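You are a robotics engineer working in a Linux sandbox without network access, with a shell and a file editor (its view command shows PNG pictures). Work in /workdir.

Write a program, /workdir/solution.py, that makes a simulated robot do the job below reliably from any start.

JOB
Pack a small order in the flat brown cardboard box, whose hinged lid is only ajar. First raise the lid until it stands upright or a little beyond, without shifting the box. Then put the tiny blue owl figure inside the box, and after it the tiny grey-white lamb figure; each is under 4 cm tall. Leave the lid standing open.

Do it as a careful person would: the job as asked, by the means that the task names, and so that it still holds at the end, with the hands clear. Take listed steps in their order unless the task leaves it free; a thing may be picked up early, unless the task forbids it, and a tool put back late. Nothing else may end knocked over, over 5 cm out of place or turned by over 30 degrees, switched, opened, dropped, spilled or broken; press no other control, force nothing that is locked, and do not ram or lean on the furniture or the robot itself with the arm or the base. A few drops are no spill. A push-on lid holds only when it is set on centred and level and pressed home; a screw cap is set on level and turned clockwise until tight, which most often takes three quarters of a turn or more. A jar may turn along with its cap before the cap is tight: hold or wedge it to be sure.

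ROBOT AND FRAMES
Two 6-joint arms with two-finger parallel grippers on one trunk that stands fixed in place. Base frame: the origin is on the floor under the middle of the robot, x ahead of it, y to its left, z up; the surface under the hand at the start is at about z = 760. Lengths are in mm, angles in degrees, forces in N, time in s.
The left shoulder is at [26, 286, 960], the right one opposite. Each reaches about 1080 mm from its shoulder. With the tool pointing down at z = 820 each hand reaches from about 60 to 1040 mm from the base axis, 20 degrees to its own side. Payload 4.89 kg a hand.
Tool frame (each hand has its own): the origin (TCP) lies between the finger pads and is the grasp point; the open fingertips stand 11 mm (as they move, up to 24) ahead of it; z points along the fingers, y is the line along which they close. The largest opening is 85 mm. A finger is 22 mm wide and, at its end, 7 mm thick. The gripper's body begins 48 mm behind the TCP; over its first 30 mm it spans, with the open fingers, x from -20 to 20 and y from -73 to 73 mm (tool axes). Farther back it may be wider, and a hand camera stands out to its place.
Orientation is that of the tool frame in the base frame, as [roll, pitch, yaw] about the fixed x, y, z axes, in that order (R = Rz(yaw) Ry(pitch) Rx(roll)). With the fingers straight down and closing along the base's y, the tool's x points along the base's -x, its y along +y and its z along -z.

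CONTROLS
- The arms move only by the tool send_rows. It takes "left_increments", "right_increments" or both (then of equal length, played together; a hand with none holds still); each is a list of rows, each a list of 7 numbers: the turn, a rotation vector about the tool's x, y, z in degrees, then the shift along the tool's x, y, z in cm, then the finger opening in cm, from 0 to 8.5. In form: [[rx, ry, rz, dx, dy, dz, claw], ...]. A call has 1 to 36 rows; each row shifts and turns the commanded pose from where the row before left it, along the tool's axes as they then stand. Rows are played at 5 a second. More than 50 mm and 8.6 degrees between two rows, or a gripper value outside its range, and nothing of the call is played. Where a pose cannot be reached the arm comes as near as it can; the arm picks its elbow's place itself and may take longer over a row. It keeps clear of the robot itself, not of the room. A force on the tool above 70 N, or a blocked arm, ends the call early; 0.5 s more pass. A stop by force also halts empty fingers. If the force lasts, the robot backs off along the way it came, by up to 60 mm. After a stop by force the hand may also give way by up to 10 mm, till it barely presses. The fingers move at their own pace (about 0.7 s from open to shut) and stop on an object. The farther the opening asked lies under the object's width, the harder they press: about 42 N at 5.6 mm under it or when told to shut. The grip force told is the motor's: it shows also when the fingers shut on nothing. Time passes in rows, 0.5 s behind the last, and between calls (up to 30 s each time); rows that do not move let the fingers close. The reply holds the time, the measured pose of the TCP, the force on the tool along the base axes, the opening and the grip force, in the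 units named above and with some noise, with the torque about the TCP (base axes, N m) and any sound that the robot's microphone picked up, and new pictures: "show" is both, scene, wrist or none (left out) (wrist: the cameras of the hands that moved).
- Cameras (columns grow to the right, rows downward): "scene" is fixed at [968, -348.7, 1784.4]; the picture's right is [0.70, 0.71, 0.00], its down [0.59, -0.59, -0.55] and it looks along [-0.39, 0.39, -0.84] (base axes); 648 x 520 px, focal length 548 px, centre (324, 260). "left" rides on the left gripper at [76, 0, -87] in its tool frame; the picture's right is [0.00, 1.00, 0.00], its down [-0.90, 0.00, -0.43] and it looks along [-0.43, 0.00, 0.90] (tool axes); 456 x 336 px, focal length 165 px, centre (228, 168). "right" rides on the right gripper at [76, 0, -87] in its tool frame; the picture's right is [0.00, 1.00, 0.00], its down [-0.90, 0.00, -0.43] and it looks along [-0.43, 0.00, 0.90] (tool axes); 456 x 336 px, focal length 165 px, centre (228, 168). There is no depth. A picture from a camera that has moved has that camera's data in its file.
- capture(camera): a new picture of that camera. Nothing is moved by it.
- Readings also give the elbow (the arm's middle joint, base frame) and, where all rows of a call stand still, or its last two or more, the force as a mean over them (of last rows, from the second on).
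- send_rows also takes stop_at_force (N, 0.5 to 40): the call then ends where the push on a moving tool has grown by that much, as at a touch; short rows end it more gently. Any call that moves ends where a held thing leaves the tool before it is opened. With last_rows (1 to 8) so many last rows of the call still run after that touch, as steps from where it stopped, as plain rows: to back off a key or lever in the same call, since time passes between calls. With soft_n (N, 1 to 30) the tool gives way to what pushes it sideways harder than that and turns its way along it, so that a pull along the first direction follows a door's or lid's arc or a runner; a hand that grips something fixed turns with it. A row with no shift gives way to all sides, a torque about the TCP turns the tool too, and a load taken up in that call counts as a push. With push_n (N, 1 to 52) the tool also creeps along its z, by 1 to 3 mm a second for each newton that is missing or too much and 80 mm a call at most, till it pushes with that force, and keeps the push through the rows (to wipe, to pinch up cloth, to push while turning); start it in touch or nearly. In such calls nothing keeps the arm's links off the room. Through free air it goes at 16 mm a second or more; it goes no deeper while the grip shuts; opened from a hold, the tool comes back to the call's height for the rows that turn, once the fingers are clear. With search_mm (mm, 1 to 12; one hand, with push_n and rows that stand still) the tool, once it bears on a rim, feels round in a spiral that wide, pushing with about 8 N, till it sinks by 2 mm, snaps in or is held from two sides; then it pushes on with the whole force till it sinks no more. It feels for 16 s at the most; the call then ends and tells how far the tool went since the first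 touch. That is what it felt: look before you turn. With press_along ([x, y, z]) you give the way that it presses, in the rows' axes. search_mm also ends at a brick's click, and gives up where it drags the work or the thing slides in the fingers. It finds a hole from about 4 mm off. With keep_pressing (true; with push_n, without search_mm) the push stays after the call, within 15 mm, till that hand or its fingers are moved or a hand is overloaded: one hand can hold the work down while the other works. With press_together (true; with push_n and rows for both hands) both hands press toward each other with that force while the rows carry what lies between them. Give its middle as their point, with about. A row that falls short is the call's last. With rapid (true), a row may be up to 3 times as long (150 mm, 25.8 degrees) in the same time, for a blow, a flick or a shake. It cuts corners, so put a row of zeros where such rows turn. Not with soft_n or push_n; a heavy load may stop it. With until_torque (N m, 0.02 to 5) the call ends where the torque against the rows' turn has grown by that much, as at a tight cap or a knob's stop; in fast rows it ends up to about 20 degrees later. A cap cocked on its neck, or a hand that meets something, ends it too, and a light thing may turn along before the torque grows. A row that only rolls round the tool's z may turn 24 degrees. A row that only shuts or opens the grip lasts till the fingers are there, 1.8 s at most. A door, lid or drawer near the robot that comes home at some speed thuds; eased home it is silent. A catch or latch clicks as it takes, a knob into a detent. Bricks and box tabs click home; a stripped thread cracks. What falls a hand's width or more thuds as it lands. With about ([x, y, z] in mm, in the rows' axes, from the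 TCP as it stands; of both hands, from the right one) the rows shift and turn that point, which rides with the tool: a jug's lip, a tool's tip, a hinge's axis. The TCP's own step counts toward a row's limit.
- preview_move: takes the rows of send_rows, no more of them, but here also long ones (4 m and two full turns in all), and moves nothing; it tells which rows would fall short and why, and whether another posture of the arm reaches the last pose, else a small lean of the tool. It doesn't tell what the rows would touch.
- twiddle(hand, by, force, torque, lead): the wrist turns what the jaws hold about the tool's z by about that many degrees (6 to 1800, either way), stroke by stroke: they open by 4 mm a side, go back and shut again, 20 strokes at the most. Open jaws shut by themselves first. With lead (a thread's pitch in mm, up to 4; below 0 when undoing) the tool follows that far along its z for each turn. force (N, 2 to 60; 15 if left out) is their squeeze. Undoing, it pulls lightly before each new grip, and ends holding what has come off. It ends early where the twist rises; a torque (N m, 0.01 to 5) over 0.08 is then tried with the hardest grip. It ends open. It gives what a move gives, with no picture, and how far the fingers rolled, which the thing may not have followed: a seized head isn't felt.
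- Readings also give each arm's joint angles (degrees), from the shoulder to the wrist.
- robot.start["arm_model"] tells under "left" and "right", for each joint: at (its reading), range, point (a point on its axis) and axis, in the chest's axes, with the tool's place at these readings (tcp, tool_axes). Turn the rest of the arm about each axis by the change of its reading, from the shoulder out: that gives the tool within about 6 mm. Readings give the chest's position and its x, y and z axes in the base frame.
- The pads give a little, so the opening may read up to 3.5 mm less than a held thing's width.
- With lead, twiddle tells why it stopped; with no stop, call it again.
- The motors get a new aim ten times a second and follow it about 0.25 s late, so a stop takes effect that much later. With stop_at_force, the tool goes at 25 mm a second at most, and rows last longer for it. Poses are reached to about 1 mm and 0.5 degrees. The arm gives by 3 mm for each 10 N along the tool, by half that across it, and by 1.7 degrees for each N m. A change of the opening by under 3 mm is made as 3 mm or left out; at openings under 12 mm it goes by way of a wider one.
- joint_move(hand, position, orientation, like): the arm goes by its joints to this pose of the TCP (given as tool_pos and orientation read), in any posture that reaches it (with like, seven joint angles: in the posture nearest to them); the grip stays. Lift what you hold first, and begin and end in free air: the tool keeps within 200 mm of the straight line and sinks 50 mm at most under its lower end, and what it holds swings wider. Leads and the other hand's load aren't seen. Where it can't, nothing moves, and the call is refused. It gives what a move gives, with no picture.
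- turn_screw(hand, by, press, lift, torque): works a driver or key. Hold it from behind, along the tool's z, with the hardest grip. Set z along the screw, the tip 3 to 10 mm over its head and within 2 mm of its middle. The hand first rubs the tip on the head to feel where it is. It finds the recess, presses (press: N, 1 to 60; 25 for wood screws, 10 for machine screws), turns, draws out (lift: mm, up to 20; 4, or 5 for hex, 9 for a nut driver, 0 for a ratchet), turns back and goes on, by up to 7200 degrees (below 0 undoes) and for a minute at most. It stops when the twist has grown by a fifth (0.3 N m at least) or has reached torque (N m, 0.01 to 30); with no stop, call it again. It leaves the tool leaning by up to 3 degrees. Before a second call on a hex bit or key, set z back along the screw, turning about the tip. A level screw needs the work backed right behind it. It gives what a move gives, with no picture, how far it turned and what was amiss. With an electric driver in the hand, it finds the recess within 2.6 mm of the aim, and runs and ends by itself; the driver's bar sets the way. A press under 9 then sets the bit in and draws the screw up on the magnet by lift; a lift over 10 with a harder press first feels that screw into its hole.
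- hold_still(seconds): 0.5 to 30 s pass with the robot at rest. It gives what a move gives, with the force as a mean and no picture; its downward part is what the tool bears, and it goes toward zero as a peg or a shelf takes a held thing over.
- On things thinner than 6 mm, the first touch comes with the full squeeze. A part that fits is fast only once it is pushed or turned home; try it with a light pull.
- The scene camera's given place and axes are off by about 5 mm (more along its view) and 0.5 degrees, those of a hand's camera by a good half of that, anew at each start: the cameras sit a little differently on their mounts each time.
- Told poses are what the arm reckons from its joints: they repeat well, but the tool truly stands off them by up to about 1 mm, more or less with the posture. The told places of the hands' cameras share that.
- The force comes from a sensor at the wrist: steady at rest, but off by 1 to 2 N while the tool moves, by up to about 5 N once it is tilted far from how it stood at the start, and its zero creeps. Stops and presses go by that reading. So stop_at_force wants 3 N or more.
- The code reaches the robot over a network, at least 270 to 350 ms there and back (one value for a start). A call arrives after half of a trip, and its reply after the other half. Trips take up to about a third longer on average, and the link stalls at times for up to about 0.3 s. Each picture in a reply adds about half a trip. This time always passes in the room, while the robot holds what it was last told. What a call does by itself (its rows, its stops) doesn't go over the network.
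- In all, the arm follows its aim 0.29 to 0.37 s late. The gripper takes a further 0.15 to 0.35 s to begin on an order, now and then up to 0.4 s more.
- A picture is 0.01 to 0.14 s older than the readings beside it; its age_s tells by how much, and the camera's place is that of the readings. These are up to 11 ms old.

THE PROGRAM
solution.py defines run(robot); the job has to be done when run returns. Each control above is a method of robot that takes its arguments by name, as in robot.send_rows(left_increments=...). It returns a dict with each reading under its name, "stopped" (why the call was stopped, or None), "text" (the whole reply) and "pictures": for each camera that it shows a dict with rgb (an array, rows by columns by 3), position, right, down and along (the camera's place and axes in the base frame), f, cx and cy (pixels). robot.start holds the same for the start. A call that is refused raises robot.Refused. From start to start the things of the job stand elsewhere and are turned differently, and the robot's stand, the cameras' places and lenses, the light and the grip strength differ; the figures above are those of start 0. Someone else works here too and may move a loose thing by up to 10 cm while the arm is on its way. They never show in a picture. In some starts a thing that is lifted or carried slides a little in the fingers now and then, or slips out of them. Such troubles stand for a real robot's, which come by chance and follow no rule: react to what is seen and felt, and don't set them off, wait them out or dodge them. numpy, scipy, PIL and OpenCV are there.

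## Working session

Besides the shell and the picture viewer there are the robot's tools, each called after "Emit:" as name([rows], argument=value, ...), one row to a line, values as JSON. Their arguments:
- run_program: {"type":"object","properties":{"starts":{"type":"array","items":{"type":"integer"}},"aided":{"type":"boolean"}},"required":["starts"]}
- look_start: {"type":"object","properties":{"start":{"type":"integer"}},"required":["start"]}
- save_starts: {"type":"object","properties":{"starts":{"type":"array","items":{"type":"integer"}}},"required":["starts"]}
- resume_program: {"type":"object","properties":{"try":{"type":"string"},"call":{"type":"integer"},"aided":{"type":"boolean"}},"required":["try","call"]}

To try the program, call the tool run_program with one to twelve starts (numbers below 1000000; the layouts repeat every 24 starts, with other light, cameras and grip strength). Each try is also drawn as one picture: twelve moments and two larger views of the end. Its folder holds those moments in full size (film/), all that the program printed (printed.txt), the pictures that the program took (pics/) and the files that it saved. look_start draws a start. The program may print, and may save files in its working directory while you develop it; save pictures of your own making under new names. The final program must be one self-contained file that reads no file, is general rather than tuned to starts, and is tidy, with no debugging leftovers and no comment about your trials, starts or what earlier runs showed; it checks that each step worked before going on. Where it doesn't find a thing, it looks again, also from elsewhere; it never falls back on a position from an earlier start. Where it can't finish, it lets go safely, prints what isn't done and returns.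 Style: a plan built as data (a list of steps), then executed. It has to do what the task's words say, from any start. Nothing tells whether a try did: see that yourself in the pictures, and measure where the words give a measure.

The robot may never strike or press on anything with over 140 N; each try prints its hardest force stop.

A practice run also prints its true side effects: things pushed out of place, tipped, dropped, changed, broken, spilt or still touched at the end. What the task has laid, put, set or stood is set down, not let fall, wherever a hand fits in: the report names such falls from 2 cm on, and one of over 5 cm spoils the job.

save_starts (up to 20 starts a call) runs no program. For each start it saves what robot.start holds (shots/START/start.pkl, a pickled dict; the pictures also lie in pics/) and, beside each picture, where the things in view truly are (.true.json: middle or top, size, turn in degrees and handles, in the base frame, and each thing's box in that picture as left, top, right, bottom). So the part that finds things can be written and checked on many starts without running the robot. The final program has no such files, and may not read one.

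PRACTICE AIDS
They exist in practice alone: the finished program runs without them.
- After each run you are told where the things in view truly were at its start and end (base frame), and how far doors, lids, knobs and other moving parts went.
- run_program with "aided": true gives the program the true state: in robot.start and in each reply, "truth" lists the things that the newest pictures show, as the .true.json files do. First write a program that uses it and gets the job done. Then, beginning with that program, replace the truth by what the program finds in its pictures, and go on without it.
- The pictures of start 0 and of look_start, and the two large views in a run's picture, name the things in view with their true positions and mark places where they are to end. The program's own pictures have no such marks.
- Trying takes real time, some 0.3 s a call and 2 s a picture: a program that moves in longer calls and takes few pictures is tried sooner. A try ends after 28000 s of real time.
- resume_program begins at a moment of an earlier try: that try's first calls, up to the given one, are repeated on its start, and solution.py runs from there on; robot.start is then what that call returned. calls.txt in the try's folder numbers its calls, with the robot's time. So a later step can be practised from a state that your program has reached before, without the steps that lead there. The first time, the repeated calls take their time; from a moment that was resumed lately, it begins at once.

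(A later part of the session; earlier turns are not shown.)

```bash
cd /workdir; cat src/e_fig.py
```

```text
# ---------------------------------------------------------------- seeing the clutter

def smooth(image, sigma):
    return cv2.GaussianBlur(image, (0, 0), sigma)


def bare_wood(view):
    """For each pixel, how like the bare table it is."""
    return np.exp(-(view.tone[..., 1] / 0.1) ** 4 - (view.tone[..., 2] / 0.14) ** 4)


def texture(view):
    """The picture's fine detail and colours, which the arm's moving shadow leaves alone, and its mask."""
    light = view.tone[..., 0]
    return np.dstack([2 * (light - smooth(light, 4.0)), view.tone[..., 1:], view.clear])


def surface_points(views, top):
    """For each view the points that it sees, by matching it with the others on level planes up to top.

    Where the match is in doubt, the point is NaN.
    """
    images = [texture(view) for view in views]
    corners = np.float32([[100, 100], [300, 100], [300, 200], [100, 200]])
    clouds = []
    for view, image in zip(views, images):
        drop = view.position[2] - TABLE
        heights = view.position[2] - 1 / np.linspace(1 / (drop + 20), 1 / (drop - top), 56)
        costs = []
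        for z in heights:
            misfits = []
            for other, other_image in zip(views, images):
                if other is not view:
                    warp = cv2.getPerspectiveTransform(np.float32(other.project(view.at_height(corners, z))), corners)
                    seen = cv2.warpPerspective(other_image, warp, image.shape[1::-1])
                    misfit = np.minimum(cv2.transform(cv2.absdiff(seen, image), np.array([[1, 1, 1, 0]])), 0.6)
                    misfits.append(smooth(np.where(seen[..., 3] > 0.99, misfit, 0.3), 2.0))
            costs.append((sum(misfits) - np.max(misfits, axis=0)) / (len(misfits) - 1))
        costs = np.array(costs)
        best = costs.argmin(0)
        inner = best.clip(1, len(heights) - 2)
        below, least, above = (np.take_along_axis(costs, inner[None] + k, 0)[0] for k in (-1, 0, 1))
        level = inner + ((below - above) / (below + above - 2 * least + 1e-6)).clip(-1, 1) / 2
        rival = np.where(abs(np.arange(len(heights))[:, None, None] - best) > 4, costs, 9).min(0)
        sure = (view.clear > 0) & (best == inner) & (least < 0.8 * rival - 0.005)
        z = np.where(sure, np.interp(level, np.arange(len(heights)), heights), np.nan)
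        clouds.append(view.at_height(view.pixels(), z[..., None]))
    return clouds


def agreed_points(views, clouds, tolerance):
    """The points that another view has at the same place, without stray specks."""
    agreed = []
    for cloud in clouds:
        points = cloud[np.isfinite(cloud[..., 2])]
        votes = sum(norm(view.sample(np.float32(other), view.project(points).round()) - points) < tolerance
                    for view, other in zip(views, clouds) if other is not cloud)
        agreed.append(points[votes > 0])
    points = np.concatenate(agreed)
    return points[cKDTree(points).query(points, [20])[0][:, 0] < tolerance]


def bumps(cloud, likeness):
    """For each pixel, how surely it belongs to a patch that stands above its surroundings and has the likeness."""
    z = cloud[..., 2]
    nearest = ndimage.distance_transform_edt(np.isnan(z), return_distances=False, return_indices=True)
    steps = np.uint8(2 * np.nan_to_num(z[tuple(nearest)] - TABLE + 25).clip(0, 127))
    relief = (np.float32(steps) - cv2.medianBlur(steps, 45)) / 2
    raised = ((relief - 3) / 6).clip(0, 1)
    return raised * np.minimum(smooth(likeness * raised, 4.0) / (smooth(raised, 4.0) + 0.05) / 0.5, 1)


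class Clutter:
    """Things on the table, as posts that reach up to the given points."""
    CELL = 5.0

    def __init__(self, points=()):
        cells = np.unique(np.round(np.reshape(points, (-1, 3)) / self.CELL), axis=0) * self.CELL
        posts = np.concatenate([cells - drop * UP for drop in np.arange(0, 300, self.CELL)])
        self.tree = cKDTree(np.unique(posts[posts[:, 2] > TABLE], axis=0))

    def distance(self, points):
        return self.tree.query(np.nan_to_num(points), distance_upper_bound=120)[0]


# ---------------------------------------------------------------- seeing the figures

@dataclass(frozen=True)
class Colour:
    """A tone (see View) with its spread, and how much it counts."""
    weight: float
    tone: tuple
    spread: tuple

    def __call__(self, view):
        return self.weight * np.exp(-np.sum(np.float32((view.tone - self.tone) / self.spread) ** 4, -1))


@dataclass(frozen=True)
class Figure:
    """A small figure: its size, the score that proves it, the colours of its body and those on its front."""
    name: str
    height: float
    width: float
    proof: float
    colours: tuple
    markings: Colour

    def likeness(self, view):
        return np.max([colour(view) for colour in self.colours], axis=0)

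    def silhouette(self, view, near):
        """The likeness as seen from close by, with the markings that lie right beside the body's colours."""
        body = self.likeness(view)
        beside = np.minimum(smooth(body ** 2, 5 / view.pixel_size(near)) / 0.12, 1)
        return np.maximum(body, self.markings(view) * beside)

    def outline(self, view, centres, axis, scale, count):
        """Pixels round the figure's outline at these centres, with its thickness scaled."""
        middle = view.project(centres)
        rays = unit(centres - view.position)
        right = unit(np.cross(view.axes[:, 1], rays))
        across = np.stack([right, np.cross(rays, right)], -2)
        slopes = view.project(centres[..., None, :] + across) - middle[..., None, :]
        spine = (across @ axis * (self.height - self.width) / 2)[..., None, :]
        normals = heading(np.arange(count) * 360 / count)[:, :2]
        offsets = np.tanh(dot(normals, spine))[..., None] * spine + normals * scale * self.width / 2
        return middle[..., None, :] + offsets @ slopes

    def match(self, views, images, centres, axis=UP, gap=2.5, box=None):
        """How well, up to 1, the figure at each centre covers a patch of likeness in the views that see it."""
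        total, count = 0.0, 0.0
        for view, image in zip(views, images):
            middle = view.project(centres)
            core = view.sample(image, self.outline(view, centres, axis, 0.6, 8)).mean(-1)
            ring = self.outline(view, centres, axis, gap, 16).clip(0, np.array(image.shape[::-1]) - 1)
            ring = np.sort(view.sample(image, ring), -1)
            seen = view.sample(view.clear, middle)
            if box:
                seen = seen * ~hidden_by(box, centres, view.position)
            spill = (ring[..., -4:].mean(-1) + ring.mean(-1)) / 2
            total += seen * (0.75 * core + 0.25 * view.sample(image, middle) - spill)
            count += seen
        return total / np.maximum(count, min(len(views), 2))


OWL = Figure("owl", 34.0, 17.5, 0.4,
             (Colour(1.0, (-0.45, -0.53, -0.84), (0.9, 0.15, 0.2)),      # blue
              Colour(0.6, (-0.2, -0.42, -0.7), (0.9, 0.1, 0.12))),       # blue with white
             Colour(0.8, (0.1, -0.2, -0.52), (0.7, 0.2, 0.2)))           # face and belly
LAMB = Figure("lamb", 38.0, 19.5, 0.48,
              (Colour(1.0, (-0.05, -0.22, -0.48), (0.85, 0.11, 0.12)),   # grey
               Colour(0.7, (-1.0, -0.1, -0.37), (0.6, 0.1, 0.1)),        # grey in the shade
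               Colour(0.5, (-0.3, 0.15, -0.5), (0.7, 0.35, 0.1))),       # red trim
              Colour(0.8, (-0.5, 0.25, -0.52), (1.2, 0.5, 0.26)))        # face and parcel


def spots(figure, views, places, box, before=None):
    """The centres above these places that look like the figure, each with its score, the best first.

    Those on bare wood score higher, and so do those that have changed since the view before.
    """
    images = [figure.likeness(view) for view in views]
    centres = places + np.array([8.0, 18.0, 30.0])[:, None, None, None] * UP
    scores = figure.match(views, images, centres, box=box)
    if before:
        change = smooth(views[0].tone - before.tone, 1.0) * before.clear[..., None] / (0.3, 0.1, 0.1)
        fresh = np.sqrt(images[0]) * np.tanh(norm(change) ** 2).astype(np.float32)
        scores += 1.5 * figure.match(views[:1], [fresh], centres, box=box)
    peaks = (scores == ndimage.maximum_filter(scores, (5, 11, 11))) & (scores > 0.2)
    centres, scores = centres[peaks], scores[peaks]
    for view in views:
        scores += 0.3 * view.sample(bare_wood(view), figure.outline(view, centres, UP, 2.5, 16)).mean(-1) / len(views)
    return sorted(zip(centres, scores), key=lambda spot: -spot[1])


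def fit_figure(figure, views, images, near, box, axes=None, lift=np.arange(4.0, 56.0, 3.0)):
    """The centre and long axis with which the figure, standing or lying, fits the images best; and how well."""
    images = [smooth(image, 1.5 / view.pixel_size(near)) for view, image in zip(views, images)]
    axes = [UP, *heading(np.arange(0, 180, 15))] if axes is None else axes
    steps = np.arange(-18.0, 19.0, 3.0)
    centres = np.array(list(product(near[0] + steps, near[1] + steps, TABLE + lift)))
    rough = centres[figure.match(views, images, centres, box=box).argmax()]
    steps = np.arange(-7.5, 8.0, 1.5)
    centres = rough + np.array(list(product(steps, steps, 1.5 * steps if len(lift) > 1 else [0])))
    scores = np.array([figure.match(views, images, centres, axis, 1.9, box) for axis in axes])
    best = scores.max(1).argmax()
    weights = np.exp((scores[best] - scores.max()) / 0.02)
    return weights @ centres / weights.sum(), axes[best], scores.max()


@dataclass(frozen=True)
class Sighting:
    """A figure seen from close by, the height of what it rests on, and the things round it.

    score tells how well it shows by colour and relief together, contrast how well by colour alone.
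    """
    centre: np.ndarray
    axis: np.ndarray
    score: float
    contrast: float
    level: float
    around: Clutter


def examine(figure, views, near, box):
    """What is most like the figure in the close views, outside the box and within a hand's width of near."""
    clouds = surface_points(views, 85.0)
    shapes = [figure.silhouette(view, near) * view.clear for view in views]
    images = [(shape + bumps(cloud, shape)) / 2 for shape, cloud in zip(shapes, clouds)]
    steps = np.arange(-111.0, 112.0, 3.0)
    centres = np.array(list(product(near[0] + steps, near[1] + steps, TABLE + np.arange(8, 41, 8))))
    centres = centres[box.body().distance(centres) > 0]
    scores = figure.match(views, images, centres, box=box) - norm(centres - near) / 1000
    centre, axis, score = fit_figure(figure, views, images, centres[scores.argmax()], box)
    contrast = figure.match(views, shapes, centre, axis, 1.9, box)
    points = agreed_points(views, clouds, 4.0)
    points = points[norm((points - centre)[:, :2]) < 140]
    on_table = (abs(points[:, 2] - TABLE) < 12) & (views[0].sample(bare_wood(views[0]), views[0].project(points)) > 0.5)
    camera_error = (np.median(points[on_table, 2]) - TABLE) * UP if on_table.sum() > 300 else 0 * UP
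    centre, points = centre - camera_error, points - camera_error
    spine = (figure.height - figure.width) / 2
    offsets = points - centre
    apart = norm((offsets - np.clip(offsets @ axis, -spine, spine)[:, None] * axis)[:, :2]) - figure.width / 2
    ground = np.percentile(np.r_[points[(apart > 5) & (apart < 25), 2], TABLE], 35)
    level = max(TABLE, min(ground, centre[2] - figure.width / 2 - spine * axis[2]))
    return Sighting(centre, axis, score, contrast, level, Clutter(points[(apart > 8) & (points[:, 2] > level + 9)]))


def contents(box, views, figures):
    """The centres of those figures that are in the box. What one figure covers cannot count for the next."""
    origin, axes = box.frame()
    centres = origin + np.array(list(product(range(-99, 100, 3), range(-75, 76, 3), (10, 19)))) @ axes.T
    masks = [view.clear for view in views]
    found = {}
    for figure in figures:
        shapes = [figure.silhouette(view, origin) * mask for view, mask in zip(views, masks)]
        scores = figure.match(views, shapes, centres, box=box)
        if scores.max() > 0.35:
            found[figure] = centres[scores.argmax()]
        masks = [mask * (cv2.dilate(shape, np.ones((5, 5))) < 0.3) for mask, shape in zip(masks, shapes)]
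    return found
```

```bash
cd /workdir; cat src/f_job.py
```

```text
# ---------------------------------------------------------------- planning the hand's poses

LID_GOAL, LID_LEAST = 101.0, 93.0
UNDER_TAB = 176.0
HOVER, LAST_LOOK, OVER_BOX = 75.0, 45.0, 95.0
GRIP_AHEAD = 10.0


def hand_beside(y):
    return "left" if y > 0 else "right"


def apart_from(others, place, distance):
    return all(norm((place - other)[:2]) > distance for other in others)


def viewpoints(space, now, eyes, targets, box):
    """Joints that bring the hand's camera to each of the eyes, or all a little aside, with the targets in view.

    The hand is turned alike at all of them, so that an error in the camera's mount shifts all views alike.
    """
    steps = np.arange(-160.0, 161.0, 40.0)
    shifts = np.array(list(product(steps, steps, (0, 45, 90))))
    eyes = eyes + shifts[:, None]
    R = np.array([tool_frame(*lean) for lean in product(range(0, 360, 15), range(-20, 61, 10))])
    unhidden = ~hidden_by(box, targets, eyes[..., None, :]) if box else True
    in_view = []
    for turn in R:
        right, down, ahead = np.moveaxis((targets - eyes[..., None, :]) @ (turn @ HAND_CAMERA_AXES), -1, 0)
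        in_view.append(np.mean(unhidden & (abs(right) < 1.2 * ahead) & (abs(down / ahead + 0.4) < 0.5), (1, 2)))
    R = R[:, None, None]
    q = space.arm.solve(eyes - R @ HAND_CAMERA, R)
    costs = norm(shifts * [1, 1, 1.5]) - 600 * np.array(in_view) + 0.6 * norm(q - now).mean(-1)
    q = q.reshape(-1, *q.shape[2:])
    best = space.cheapest(q, costs.ravel())
    return [] if best is None else q[best]


def under_tab(box, R, gap=0.0):
    """The tool's place at which the shut fingers, turned as R, lie gap under the lid's tab."""
    hinge, axes = box.lid_frame()
    corners = np.array(list(product((-FINGER_HALF_WIDTH, FINGER_HALF_WIDTH), (-FINGER_THICKNESS, FINGER_THICKNESS),
                                    range(-34, 1, 2)))) @ R.T @ axes
    tip = UNDER_TAB - corners[:, 1].min()
    top = corners[tip + corners[:, 1] <= box.TAB_END, 2].max()
    return hinge + axes @ [0, tip, -2 - top - gap] - FINGER_TIP * R[:, 2]


def lid_sweep(box, aside, roll):
    """Poses that take the shut fingers under the tab, push it round its arc and leave it."""
    lids = np.linspace(box.lid, LID_GOAL, 14)
    R = [tool_frame(box.facing + 180 + aside, np.interp(lid, (25, LID_GOAL), (50, 5)), roll) for lid in lids]
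    arc = [under_tab(replace(box, lid=lid), turn) for lid, turn in zip(lids, R)]
    under = under_tab(box, R[0], 12.0)
    ready = under + 60 * box.lid_frame()[1][:, 1]
    away = arc[-1] - 35 * replace(box, lid=LID_GOAL).lid_frame()[1][:, 2]
    return np.array([ready, under, *arc, away, away + 70 * UP]), np.array([R[0], R[0], *R, R[-1], R[-1]])


@dataclass(frozen=True)
class Grasp:
    """The hand's pose on a figure that rests at the height level, and the opening to come with."""
    figure: Figure
    hand: str
    p: np.ndarray
    R: np.ndarray
    tilt: float
    opening: float
    level: float


def grasps(figure, sighting, spaces):
    """The ways to take the figure from above, the best first.

    Where there is no room otherwise, the hand stays back a little, leans the other way or grips lengthwise.
    """
    standing = sighting.axis[2] > 0.5
    azimuths, tilts, back = np.array(list(product(range(0, 360, 10), (-25, -10, 5, 15, 25, 33, 40), (0, 5, 10)))).T
    R = np.array(list(map(tool_frame, azimuths, tilts)))
    tips = (FINGER_TIP - GRIP_AHEAD) * cos(tilts) + FINGER_HALF_WIDTH * sin(abs(tilts))
    p = sighting.centre - GRIP_AHEAD * R[..., 2] - (back * np.sign(tilts))[:, None] * heading(azimuths)
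    p[:, 2] = sighting.level + tips + (5 if standing else 1) + GRIP_AHEAD * cos(tilts)
    askew = abs(R[..., 1] @ sighting.axis)
    grips = [(figure.width, 80 * askew)] + [(figure.height, 70 + 80 * np.sqrt(1.001 - askew ** 2))] * (not standing)
    found = []
    for span, awkward in grips:
        opening = span + (26 if standing else 32)
        # What is still in the way with the hand raised is tall enough to block it, and counts for more.
        crowding = sum(weight * np.maximum(14 - hand_room(p + lift * UP, R, width, [sighting.around]), 0)
                       for lift, weight in ((0, 1), (18, 3)) for width in (opening, span + 10))
        for space in spaces:
            q = space.arm.solve(p[:, None] + np.outer([0, HOVER], UP), R[:, None])
            strain = np.maximum(45 - q[:, 0, 2], 0) + 0.15 * abs(q[:, 0, 5])
            costs = crowding + awkward + strain + 0.6 * abs(tilts - 13) + 8 * back + 100 * (tilts < 0)
            found += [(costs[i], Grasp(figure, space.arm.hand, p[i], R[i], tilts[i], opening, sighting.level))
                      for i in np.flatnonzero(replace(space, opening=opening).slack(q).min(-1) >= 0)]
    return [grasp for _, grasp in sorted(found, key=lambda pair: pair[0])]


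@dataclass(frozen=True)
class Placing:
    """The hand's pose at which the figure, held by grasp, rests on the box's floor."""
    grasp: Grasp
    p: np.ndarray
    R: np.ndarray
    cost: float


def placing(grasp, box, others, space):
    """The placing that leans the figure least, keeps it apart from the others and leaves the hand room; or None."""
    origin, axes = box.frame()
    places = np.array(list(product(range(-60, 61, 30), range(-30, 41, 10), [0])), float)
    tilts = [tilt for tilt in grasp.tilt + np.arange(-24, 9, 8) if min(grasp.tilt, 0) <= tilt <= 40]
    leans = np.array(list(product(range(0, 360, 10), tilts)))
    R = np.array([tool_frame(*lean) for lean in leans])[:, None]
    centres = origin + places @ axes.T
    p = centres - GRIP_AHEAD * R[..., 2]
    p[..., 2] = grasp.p[2] - grasp.level + box.FLOOR
    way = p[..., None, :] + np.outer([0, 30, 60, OVER_BOX], UP)
    q = space.arm.solve(way, R[:, None])
    costs = (0.5 * norm(q[..., -1, :] - space.arm.solve(grasp.p[None], grasp.R[None]))
             + 0.7 * (grasp.tilt - leans[:, 1:]) ** 2 + abs(places[:, 1] - 10)
             + 4 * np.maximum(16 - hand_room(way, R[:, None], grasp.opening, space.blocks).min(-1), 0) ** 2)
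    if others:
        gap = np.min([norm((centres - other)[:, :2]) for other in others], axis=0)
        costs += np.where(gap < 45, np.nan, 2 * np.maximum(70 - gap, 0))
    else:
        costs += 60 - abs(places[:, 0])
    best = space.cheapest(q.reshape(-1, 4, 6), costs.ravel())
    return None if best is None else Placing(grasp, p.reshape(-1, 3)[best], R[best // len(places), 0], costs.flat[best])


# ---------------------------------------------------------------- the job

class Packer:
    """The steps of the job, and what is known of the table. One hand works while the other is parked."""
    # Camera places: round the box along its axes; round a figure to the arm's right, ahead and up.
    BOX_EYES = np.array([(-130, 110, 420), (0, 20, 440), (130, 110, 420)], float)
    INSIDE_EYES = np.array([(-45, 30, 250), (45, 30, 250)], float)
    HIGH_EYES = np.array([(0, -230, 440), (-60, -160, 440), (0, -90, 440), (60, -160, 440)], float)
    CLOSE_EYES = np.array([(0, -130, 215), (-65, -70, 215), (0, -10, 215), (65, -70, 215)], float)
    # The least supports at which the box counts as seen.
    BOX_CLEAR, BOX_SEEN = 0.5, 0.4

    def __init__(self, robot):
        self.rig = Rig(robot)
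        self.parking = {hand: arm.solve(np.array([380.0, 560.0 * arm.side, 1150.0]), tool_frame(180, 0))
                        for hand, arm in self.rig.arms.items()}
        self.hand = None
        self.box = None
        self.doubted = None
        self.tall = Clutter()
        self.lifted = set()
        self.packed = {}
        self.last_seen = {}
        self.not_found = set()
        self.trail = []
        self.held = None

    def space(self, hand, blocks=None, parked=True, **margins):
        other = HANDS[1 - HANDS.index(hand)]
        balls = self.rig.arms[other].balls(self.parking[other], 85.0) if parked else self.rig.balls(other)
        if blocks is None:
            blocks = self.box.blocks() if self.box else []
        figures = [Block(centre, np.eye(3), (-12, -12, -20), (12, 12, 20)) for centre in self.packed.values()]
        opening = min(self.rig.width(hand), 85.0)
        return Space(self.rig.arms[hand], opening, balls, (*blocks, *figures, self.tall), **margins)

    def take(self, hand, opening):
        """Makes this the working hand."""
        other = HANDS[1 - HANDS.index(hand)]
        self.rig.travel(self.space(other, parked=False), self.parking[other])
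        self.hand = hand
        if not (self.held and self.held.hand == hand):
            self.rig.set_fingers(hand, opening)

    def go_home(self):
        for hand in sorted(HANDS, key=lambda hand: hand != self.hand):
            self.rig.travel(self.space(hand, parked=False), self.rig.home[hand])
            self.rig.set_fingers(hand, 85.0)

    def views(self, hand, eyes, targets, headroom):
        """Pictures of the targets from the hand's camera, taken from as near to the eyes as may be."""
        self.take(hand, 85.0)
        views = []
        for q in viewpoints(self.space(hand, headroom=headroom), self.rig.joints(hand), eyes, targets, self.box):
            self.rig.travel(self.space(hand), q)
            views.append(self.rig.look(hand))
        return views

    def views_round(self, hand, place, eyes, radius, headroom):
        foot = np.array([place[0], place[1], TABLE])
        ahead = azimuth_of(foot - self.rig.arms[hand].base)
        eyes = foot + eyes @ np.array([heading(ahead - 90), heading(ahead), UP])
        ring = radius * (heading(ahead + np.arange(0, 360, 45)) + 0.7 * UP)
        return self.views(hand, eyes, foot + np.vstack([ring, ring / 6]), headroom)

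    def sweep(self):
        """Places whose surroundings together cover the table."""
        return [np.array([x, y, TABLE]) for x, y in product((850, 500), (0, 330, -330))]

    # The box

    def overviews(self):
        """Sets of views that may show the box, each with the rough angles that its lid may have."""
        if self.hand is None:
            yield list(self.rig.first_views.values()), (25,)
        for place in self.sweep()[::-1]:
            views = self.views_round(hand_beside(place[1]), place, self.HIGH_EYES[::2], 170, 280)
            yield views + [self.rig.look("scene")], (25, 60, 100)

    def find_box(self):
        fits = (find_box(views, lids) for views, lids in self.overviews())
        self.box = next((fit.box for fit in fits if fit.support > self.BOX_SEEN), None)
        if self.box is None:
            raise Trouble("the box is not in sight")
        self.hand = self.hand or hand_beside(self.box.y)
        if self.box.lid < LID_LEAST:
            self.hand = self.lid_motion()[0]

    def survey_box(self):
        """Looks at the box from above: where it is, how far its lid is open, and what is in it."""
        for _ in range(3):
            origin, axes = self.box.frame()
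            views = [view for eye in origin + self.BOX_EYES @ axes.T
                     for view in self.views(self.hand, eye[None], box_edges(self.box)[0][::12], 275)]
            views.append(self.rig.look("scene"))
            fit = refit_box(self.box, views)
            if self.doubted or fit.support < self.BOX_CLEAR or fit.box.lid < LID_LEAST:
                fit = find_box(views, (25, 50, 75, 100), self.box)
            expected, self.box = self.box, fit.box
            as_expected = fit.box.shift_from(expected) < 40 and abs(fit.box.lid - expected.lid) < 10
            if fit.support > self.BOX_SEEN and as_expected:
                break
        else:
            self.box = None
            raise Trouble("the box is not where it was")
        self.rig.scene_offset += fit.views[-1].position - views[-1].position
        if self.lifted and self.box.lid >= LID_LEAST:
            self.look_inside()

    def look_inside(self):
        origin, axes = self.box.frame()
        floor = origin + np.array(list(product((-99, -33, 33, 99), (-75, 0, 75), [10]))) @ axes.T
        views = self.views(self.hand, origin + self.INSIDE_EYES @ axes.T, floor, 90)
        if not views:
            raise Trouble("the hand's camera cannot look into the box")
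        self.packed = contents(self.box, views, [figure for figure in (OWL, LAMB) if figure in self.lifted])

    def confirm_box(self, tolerance):
        """Makes sure that the box has not been moved, unless a survey has just laid that doubt to rest."""
        if self.doubted and self.doubted.shift_from(self.box) < 12:
            return
        if box_shift(self.box, [self.rig.look(self.hand), self.rig.look("scene")]) > tolerance:
            self.doubted = self.box
            raise Trouble("the box seems to have been moved")

    def lid_motion(self):
        """The hand that can raise the lid, and its joints along the way."""
        ways = product((0, 20, -20, 35, -35, 50, -50, 65, -65), (0, 180), HANDS)
        for aside, roll, hand in sorted(ways, key=lambda way: abs(way[0]) + way[1] / 8 + (way[2] != self.hand)):
            space = replace(self.space(hand, self.box.walls(), margin=5, headroom=60), opening=0.0)
            q = space.arm.solve(*lid_sweep(self.box, aside, roll))
            if space.slack(q).min() >= 0 and abs(np.diff(q, axis=0)).max() < 40:
                return hand, q
        raise Trouble("no hand reaches the lid's tab")

    def raise_lid(self):
        hand, q = self.lid_motion()
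        poses = list(zip(*self.rig.arms[hand].pose(q)))
        self.take(hand, 0.0)
        self.rig.travel(self.space(hand), q[0])
        self.confirm_box(15)
        try:
            self.rig.move(hand, poses[:2], step=15, stop_at_force=8)
        except Trouble:
            self.rig.move(hand, poses[:1], step=15)
            raise
        self.box = replace(self.box, lid=LID_GOAL)
        self.rig.move(hand, [*poses[2:-2], *poses[-3:]], step=20)

    # The figures

    def guesses(self, figure):
        """Places at which to look for the figure, the likeliest first."""
        first = self.rig.first_views["scene"]
        if figure in self.last_seen:
            yield self.last_seen[figure]
        elif not self.trail:
            yield from (centre for centre, _ in spots(figure, [first], table_grid(4.0), None)[:2])
        self.go_home()
        best = [centre for centre, _ in spots(figure, [self.rig.look("scene")], table_grid(4.0), self.box, first)
                if apart_from(self.packed.values(), centre, 40)]
        yield from best[:1] + self.trail + best[1:4] + self.sweep()

    def grasps(self, figure, sighting):
        return grasps(figure, sighting, [self.space(hand, margin=5, headroom=-9) for hand in HANDS])

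    def look_from_above(self, figure, hand, guess):
        """Notes what stands tall round guess, and returns the places there that are worth a close look."""
        views = self.views_round(hand, guess, self.HIGH_EYES, 170, 280)
        if not views:
            return []
        points = agreed_points(views, surface_points(views, 270.0), 12.0)
        apart = np.min([block.distance(points) for block in self.box.blocks()], axis=0)
        self.tall = Clutter(points[(points[:, 2] > TABLE + 55) & (apart > 40) & (norm(points - guess) < 400)])
        steps = np.arange(-200, 200, 4.0)
        found = spots(figure, views, grid(guess[0] + steps, guess[1] + steps, TABLE), self.box)
        found = [spot for spot in found if spot[1] > 0.5] + [(guess, 0.55)]
        return [centre for centre, _ in sorted(found, key=lambda spot: norm(spot[0] - guess) / 400 - spot[1])[:3]]

    def locate(self, figure):
        """Looks at each guess from high up and then from close by, until the figure is plain to see."""
        searched = []
        for guess in self.guesses(figure):
            if not apart_from(searched, guess, 60):
                continue
            reach = self.grasps(figure, Sighting(guess, UP, 0, 0, TABLE, Clutter()))
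            hand = reach[0].hand if reach else hand_beside(guess[1])
            places = self.look_from_above(figure, hand, guess)
            while places:
                place = places.pop(0)
                views = apart_from(searched, place, 35) and self.views_round(hand, place, self.CLOSE_EYES, 60, 70)
                if not views:
                    continue
                searched.append(place)
                sighting = examine(figure, views, place, self.box)
                if apart_from([place], sighting.centre, 35):
                    if sighting.score > 0.7 * figure.proof:
                        places.insert(0, sighting.centre)
                elif sighting.score > (0.87 if figure in self.not_found else 1) * figure.proof:
                    return sighting
        self.not_found.add(figure)
        raise Trouble(f"the {figure.name} is not in sight")

    def placing(self, options):
        """The best placing for any of these grasps, of which the earlier ones are preferred."""
        found = []
        for rank, grasp in enumerate(options):
            if all(30 * rank + 100 < cost for cost, _ in found):
                space = replace(self.space(grasp.hand, margin=4, headroom=-9), opening=grasp.opening)
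                if place := placing(grasp, self.box, list(self.packed.values()), space):
                    found.append((30 * rank + place.cost, place))
        if not found:
            raise Trouble("no hand can take the figure into the box")
        return min(found, key=lambda pair: pair[0])[1]

    def last_look(self, hand, figure, sighting):
        """How far from where it was sighted the figure shows between the fingers."""
        view = self.rig.look(hand)
        view.clear[:] = 1
        shape = figure.silhouette(view, sighting.centre)
        centre, _, score = fit_figure(figure, [view], [shape], sighting.centre, None, [sighting.axis],
                                      sighting.centre[2:] - TABLE)
        if score < 0.5 * sighting.contrast or norm(centre - sighting.centre) > 14:
            raise Trouble(f"the {figure.name} is no longer where it was seen")
        return centre - sighting.centre

    def pick(self, figure):
        sighting = self.locate(figure)
        seen_twice = figure in self.last_seen and norm(sighting.centre - self.last_seen[figure]) < 8
        self.last_seen[figure] = sighting.centre
        best_of_lean = {}
        for grasp in self.grasps(figure, sighting):
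            best_of_lean.setdefault((grasp.hand, grasp.tilt), grasp)
        grasp = self.placing(best_of_lean.values()).grasp
        rig, hand, p, R = self.rig, grasp.hand, grasp.p, grasp.R
        self.take(hand, grasp.opening)
        rig.travel(self.space(hand), rig.arms[hand].solve(p + HOVER * UP, R))
        try:
            rig.move(hand, [(p + LAST_LOOK * UP, R)], step=15, stop_at_force=5)
            if sighting.contrast > 0.6 and not seen_twice:
                p = p + self.last_look(hand, figure, sighting) / 2
            if rig.follow(hand, [(p + 35 * UP, R), (p, R)], step=5, stop_at_force=4):
                p = rig.pose(hand)[0]
                if p[2] > grasp.p[2] + 0.45 * figure.height:
                    raise Trouble(f"the fingers met something beside the {figure.name}")
            rig.set_fingers(hand, 0.0)
            if not 0.55 * figure.width < rig.width(hand) < figure.height + 3:
                rig.set_fingers(hand, grasp.opening)
                raise Trouble(f"the fingers missed the {figure.name}")
            self.held = replace(grasp, p=p)
            self.lifted.add(figure)
        finally:
            rig.move(hand, [(rig.pose(hand)[0] * [1, 1, 0] + (grasp.p[2] + HOVER) * UP, R)], step=15)

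    def set_down(self, p, R):
        """Lowers the held figure from above p until it rests, lets go and rises."""
        rig, grasp = self.rig, self.held
        try:
            if not rig.follow(grasp.hand, [(p + 15 * UP, R)], step=5, stop_at_force=4):
                rig.follow(grasp.hand, [(p - 14 * UP, R)], step=2, stop_at_force=3)
            if rig.pose(grasp.hand)[0][2] > p[2] + 22:
                raise Trouble("the hand met something on its way down")
            rig.set_fingers(grasp.hand, min(rig.width(grasp.hand) + 22, grasp.opening + 5))
            self.held = None
        finally:
            rig.move(grasp.hand, [(p + OVER_BOX * UP, R)], step=15)

    def carry(self):
        hand = self.held.hand
        self.take(hand, 0.0)
        self.confirm_box(30)
        place = self.placing([self.held])
        over = self.rig.arms[hand].solve(place.p + OVER_BOX * UP, place.R)
        self.rig.travel(self.space(hand), over, step=30, height_cost=0.01)
        self.confirm_box(30)
        self.set_down(place.p, place.R)

    def check_grip(self):
        """Notes where to look for a figure that has slipped out of the fingers."""
        if self.held and self.rig.width(self.held.hand) < 0.4 * self.held.figure.width:
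            print(f"The {self.held.figure.name} has slipped out of the fingers.")
            self.trail = list(np.linspace(self.rig.pose(self.held.hand)[0], self.held.p, 4)[:3])
            del self.last_seen[self.held.figure]
            self.held = None

    def pack(self, figure):
        if not self.held:
            self.doubted = None
            self.pick(figure)
        self.carry()
        self.trail = []

    def finish(self):
        """Puts back what is still held, and takes the hands away."""
        if self.held:
            hand, p, R = self.held.hand, self.held.p, self.held.R
            self.take(hand, 0.0)
            self.rig.travel(self.space(hand), self.rig.arms[hand].solve(p + HOVER * UP, R))
            self.set_down(p, R)
        self.go_home()


@dataclass(frozen=True)
class Step:
    """What to do, how, and how to tell from the last look at the box that it is done."""
    name: str
    act: Callable
    done: Callable


PLAN = [
    Step("find the box", Packer.find_box, lambda job: job.box is not None),
    Step("raise the lid", Packer.raise_lid, lambda job: job.box is not None and job.box.lid >= LID_LEAST),
    Step("put the owl in the box", lambda job: job.pack(OWL), lambda job: OWL in job.packed),
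    Step("put the lamb in the box", lambda job: job.pack(LAMB), lambda job: LAMB in job.packed),
]
ATTEMPTS = 6


def run(robot):
    job = Packer(robot)
    tried = []

    def attempt(name, action):
        try:
            action(job)
        except (Trouble, robot.Refused) as trouble:
            print(f"Trouble while trying to {name}: {trouble}")
        job.check_grip()

    while (undone := [step for step in PLAN if not step.done(job)]) and tried.count(undone[0]) < ATTEMPTS:
        tried.append(undone[0])
        attempt(undone[0].name, undone[0].act)
        if job.box:
            attempt("look at the box", Packer.survey_box)
    attempt("take the hands away", Packer.finish)
    print("Not done: " + "; ".join(step.name for step in undone) if undone else "The order is packed.")
```

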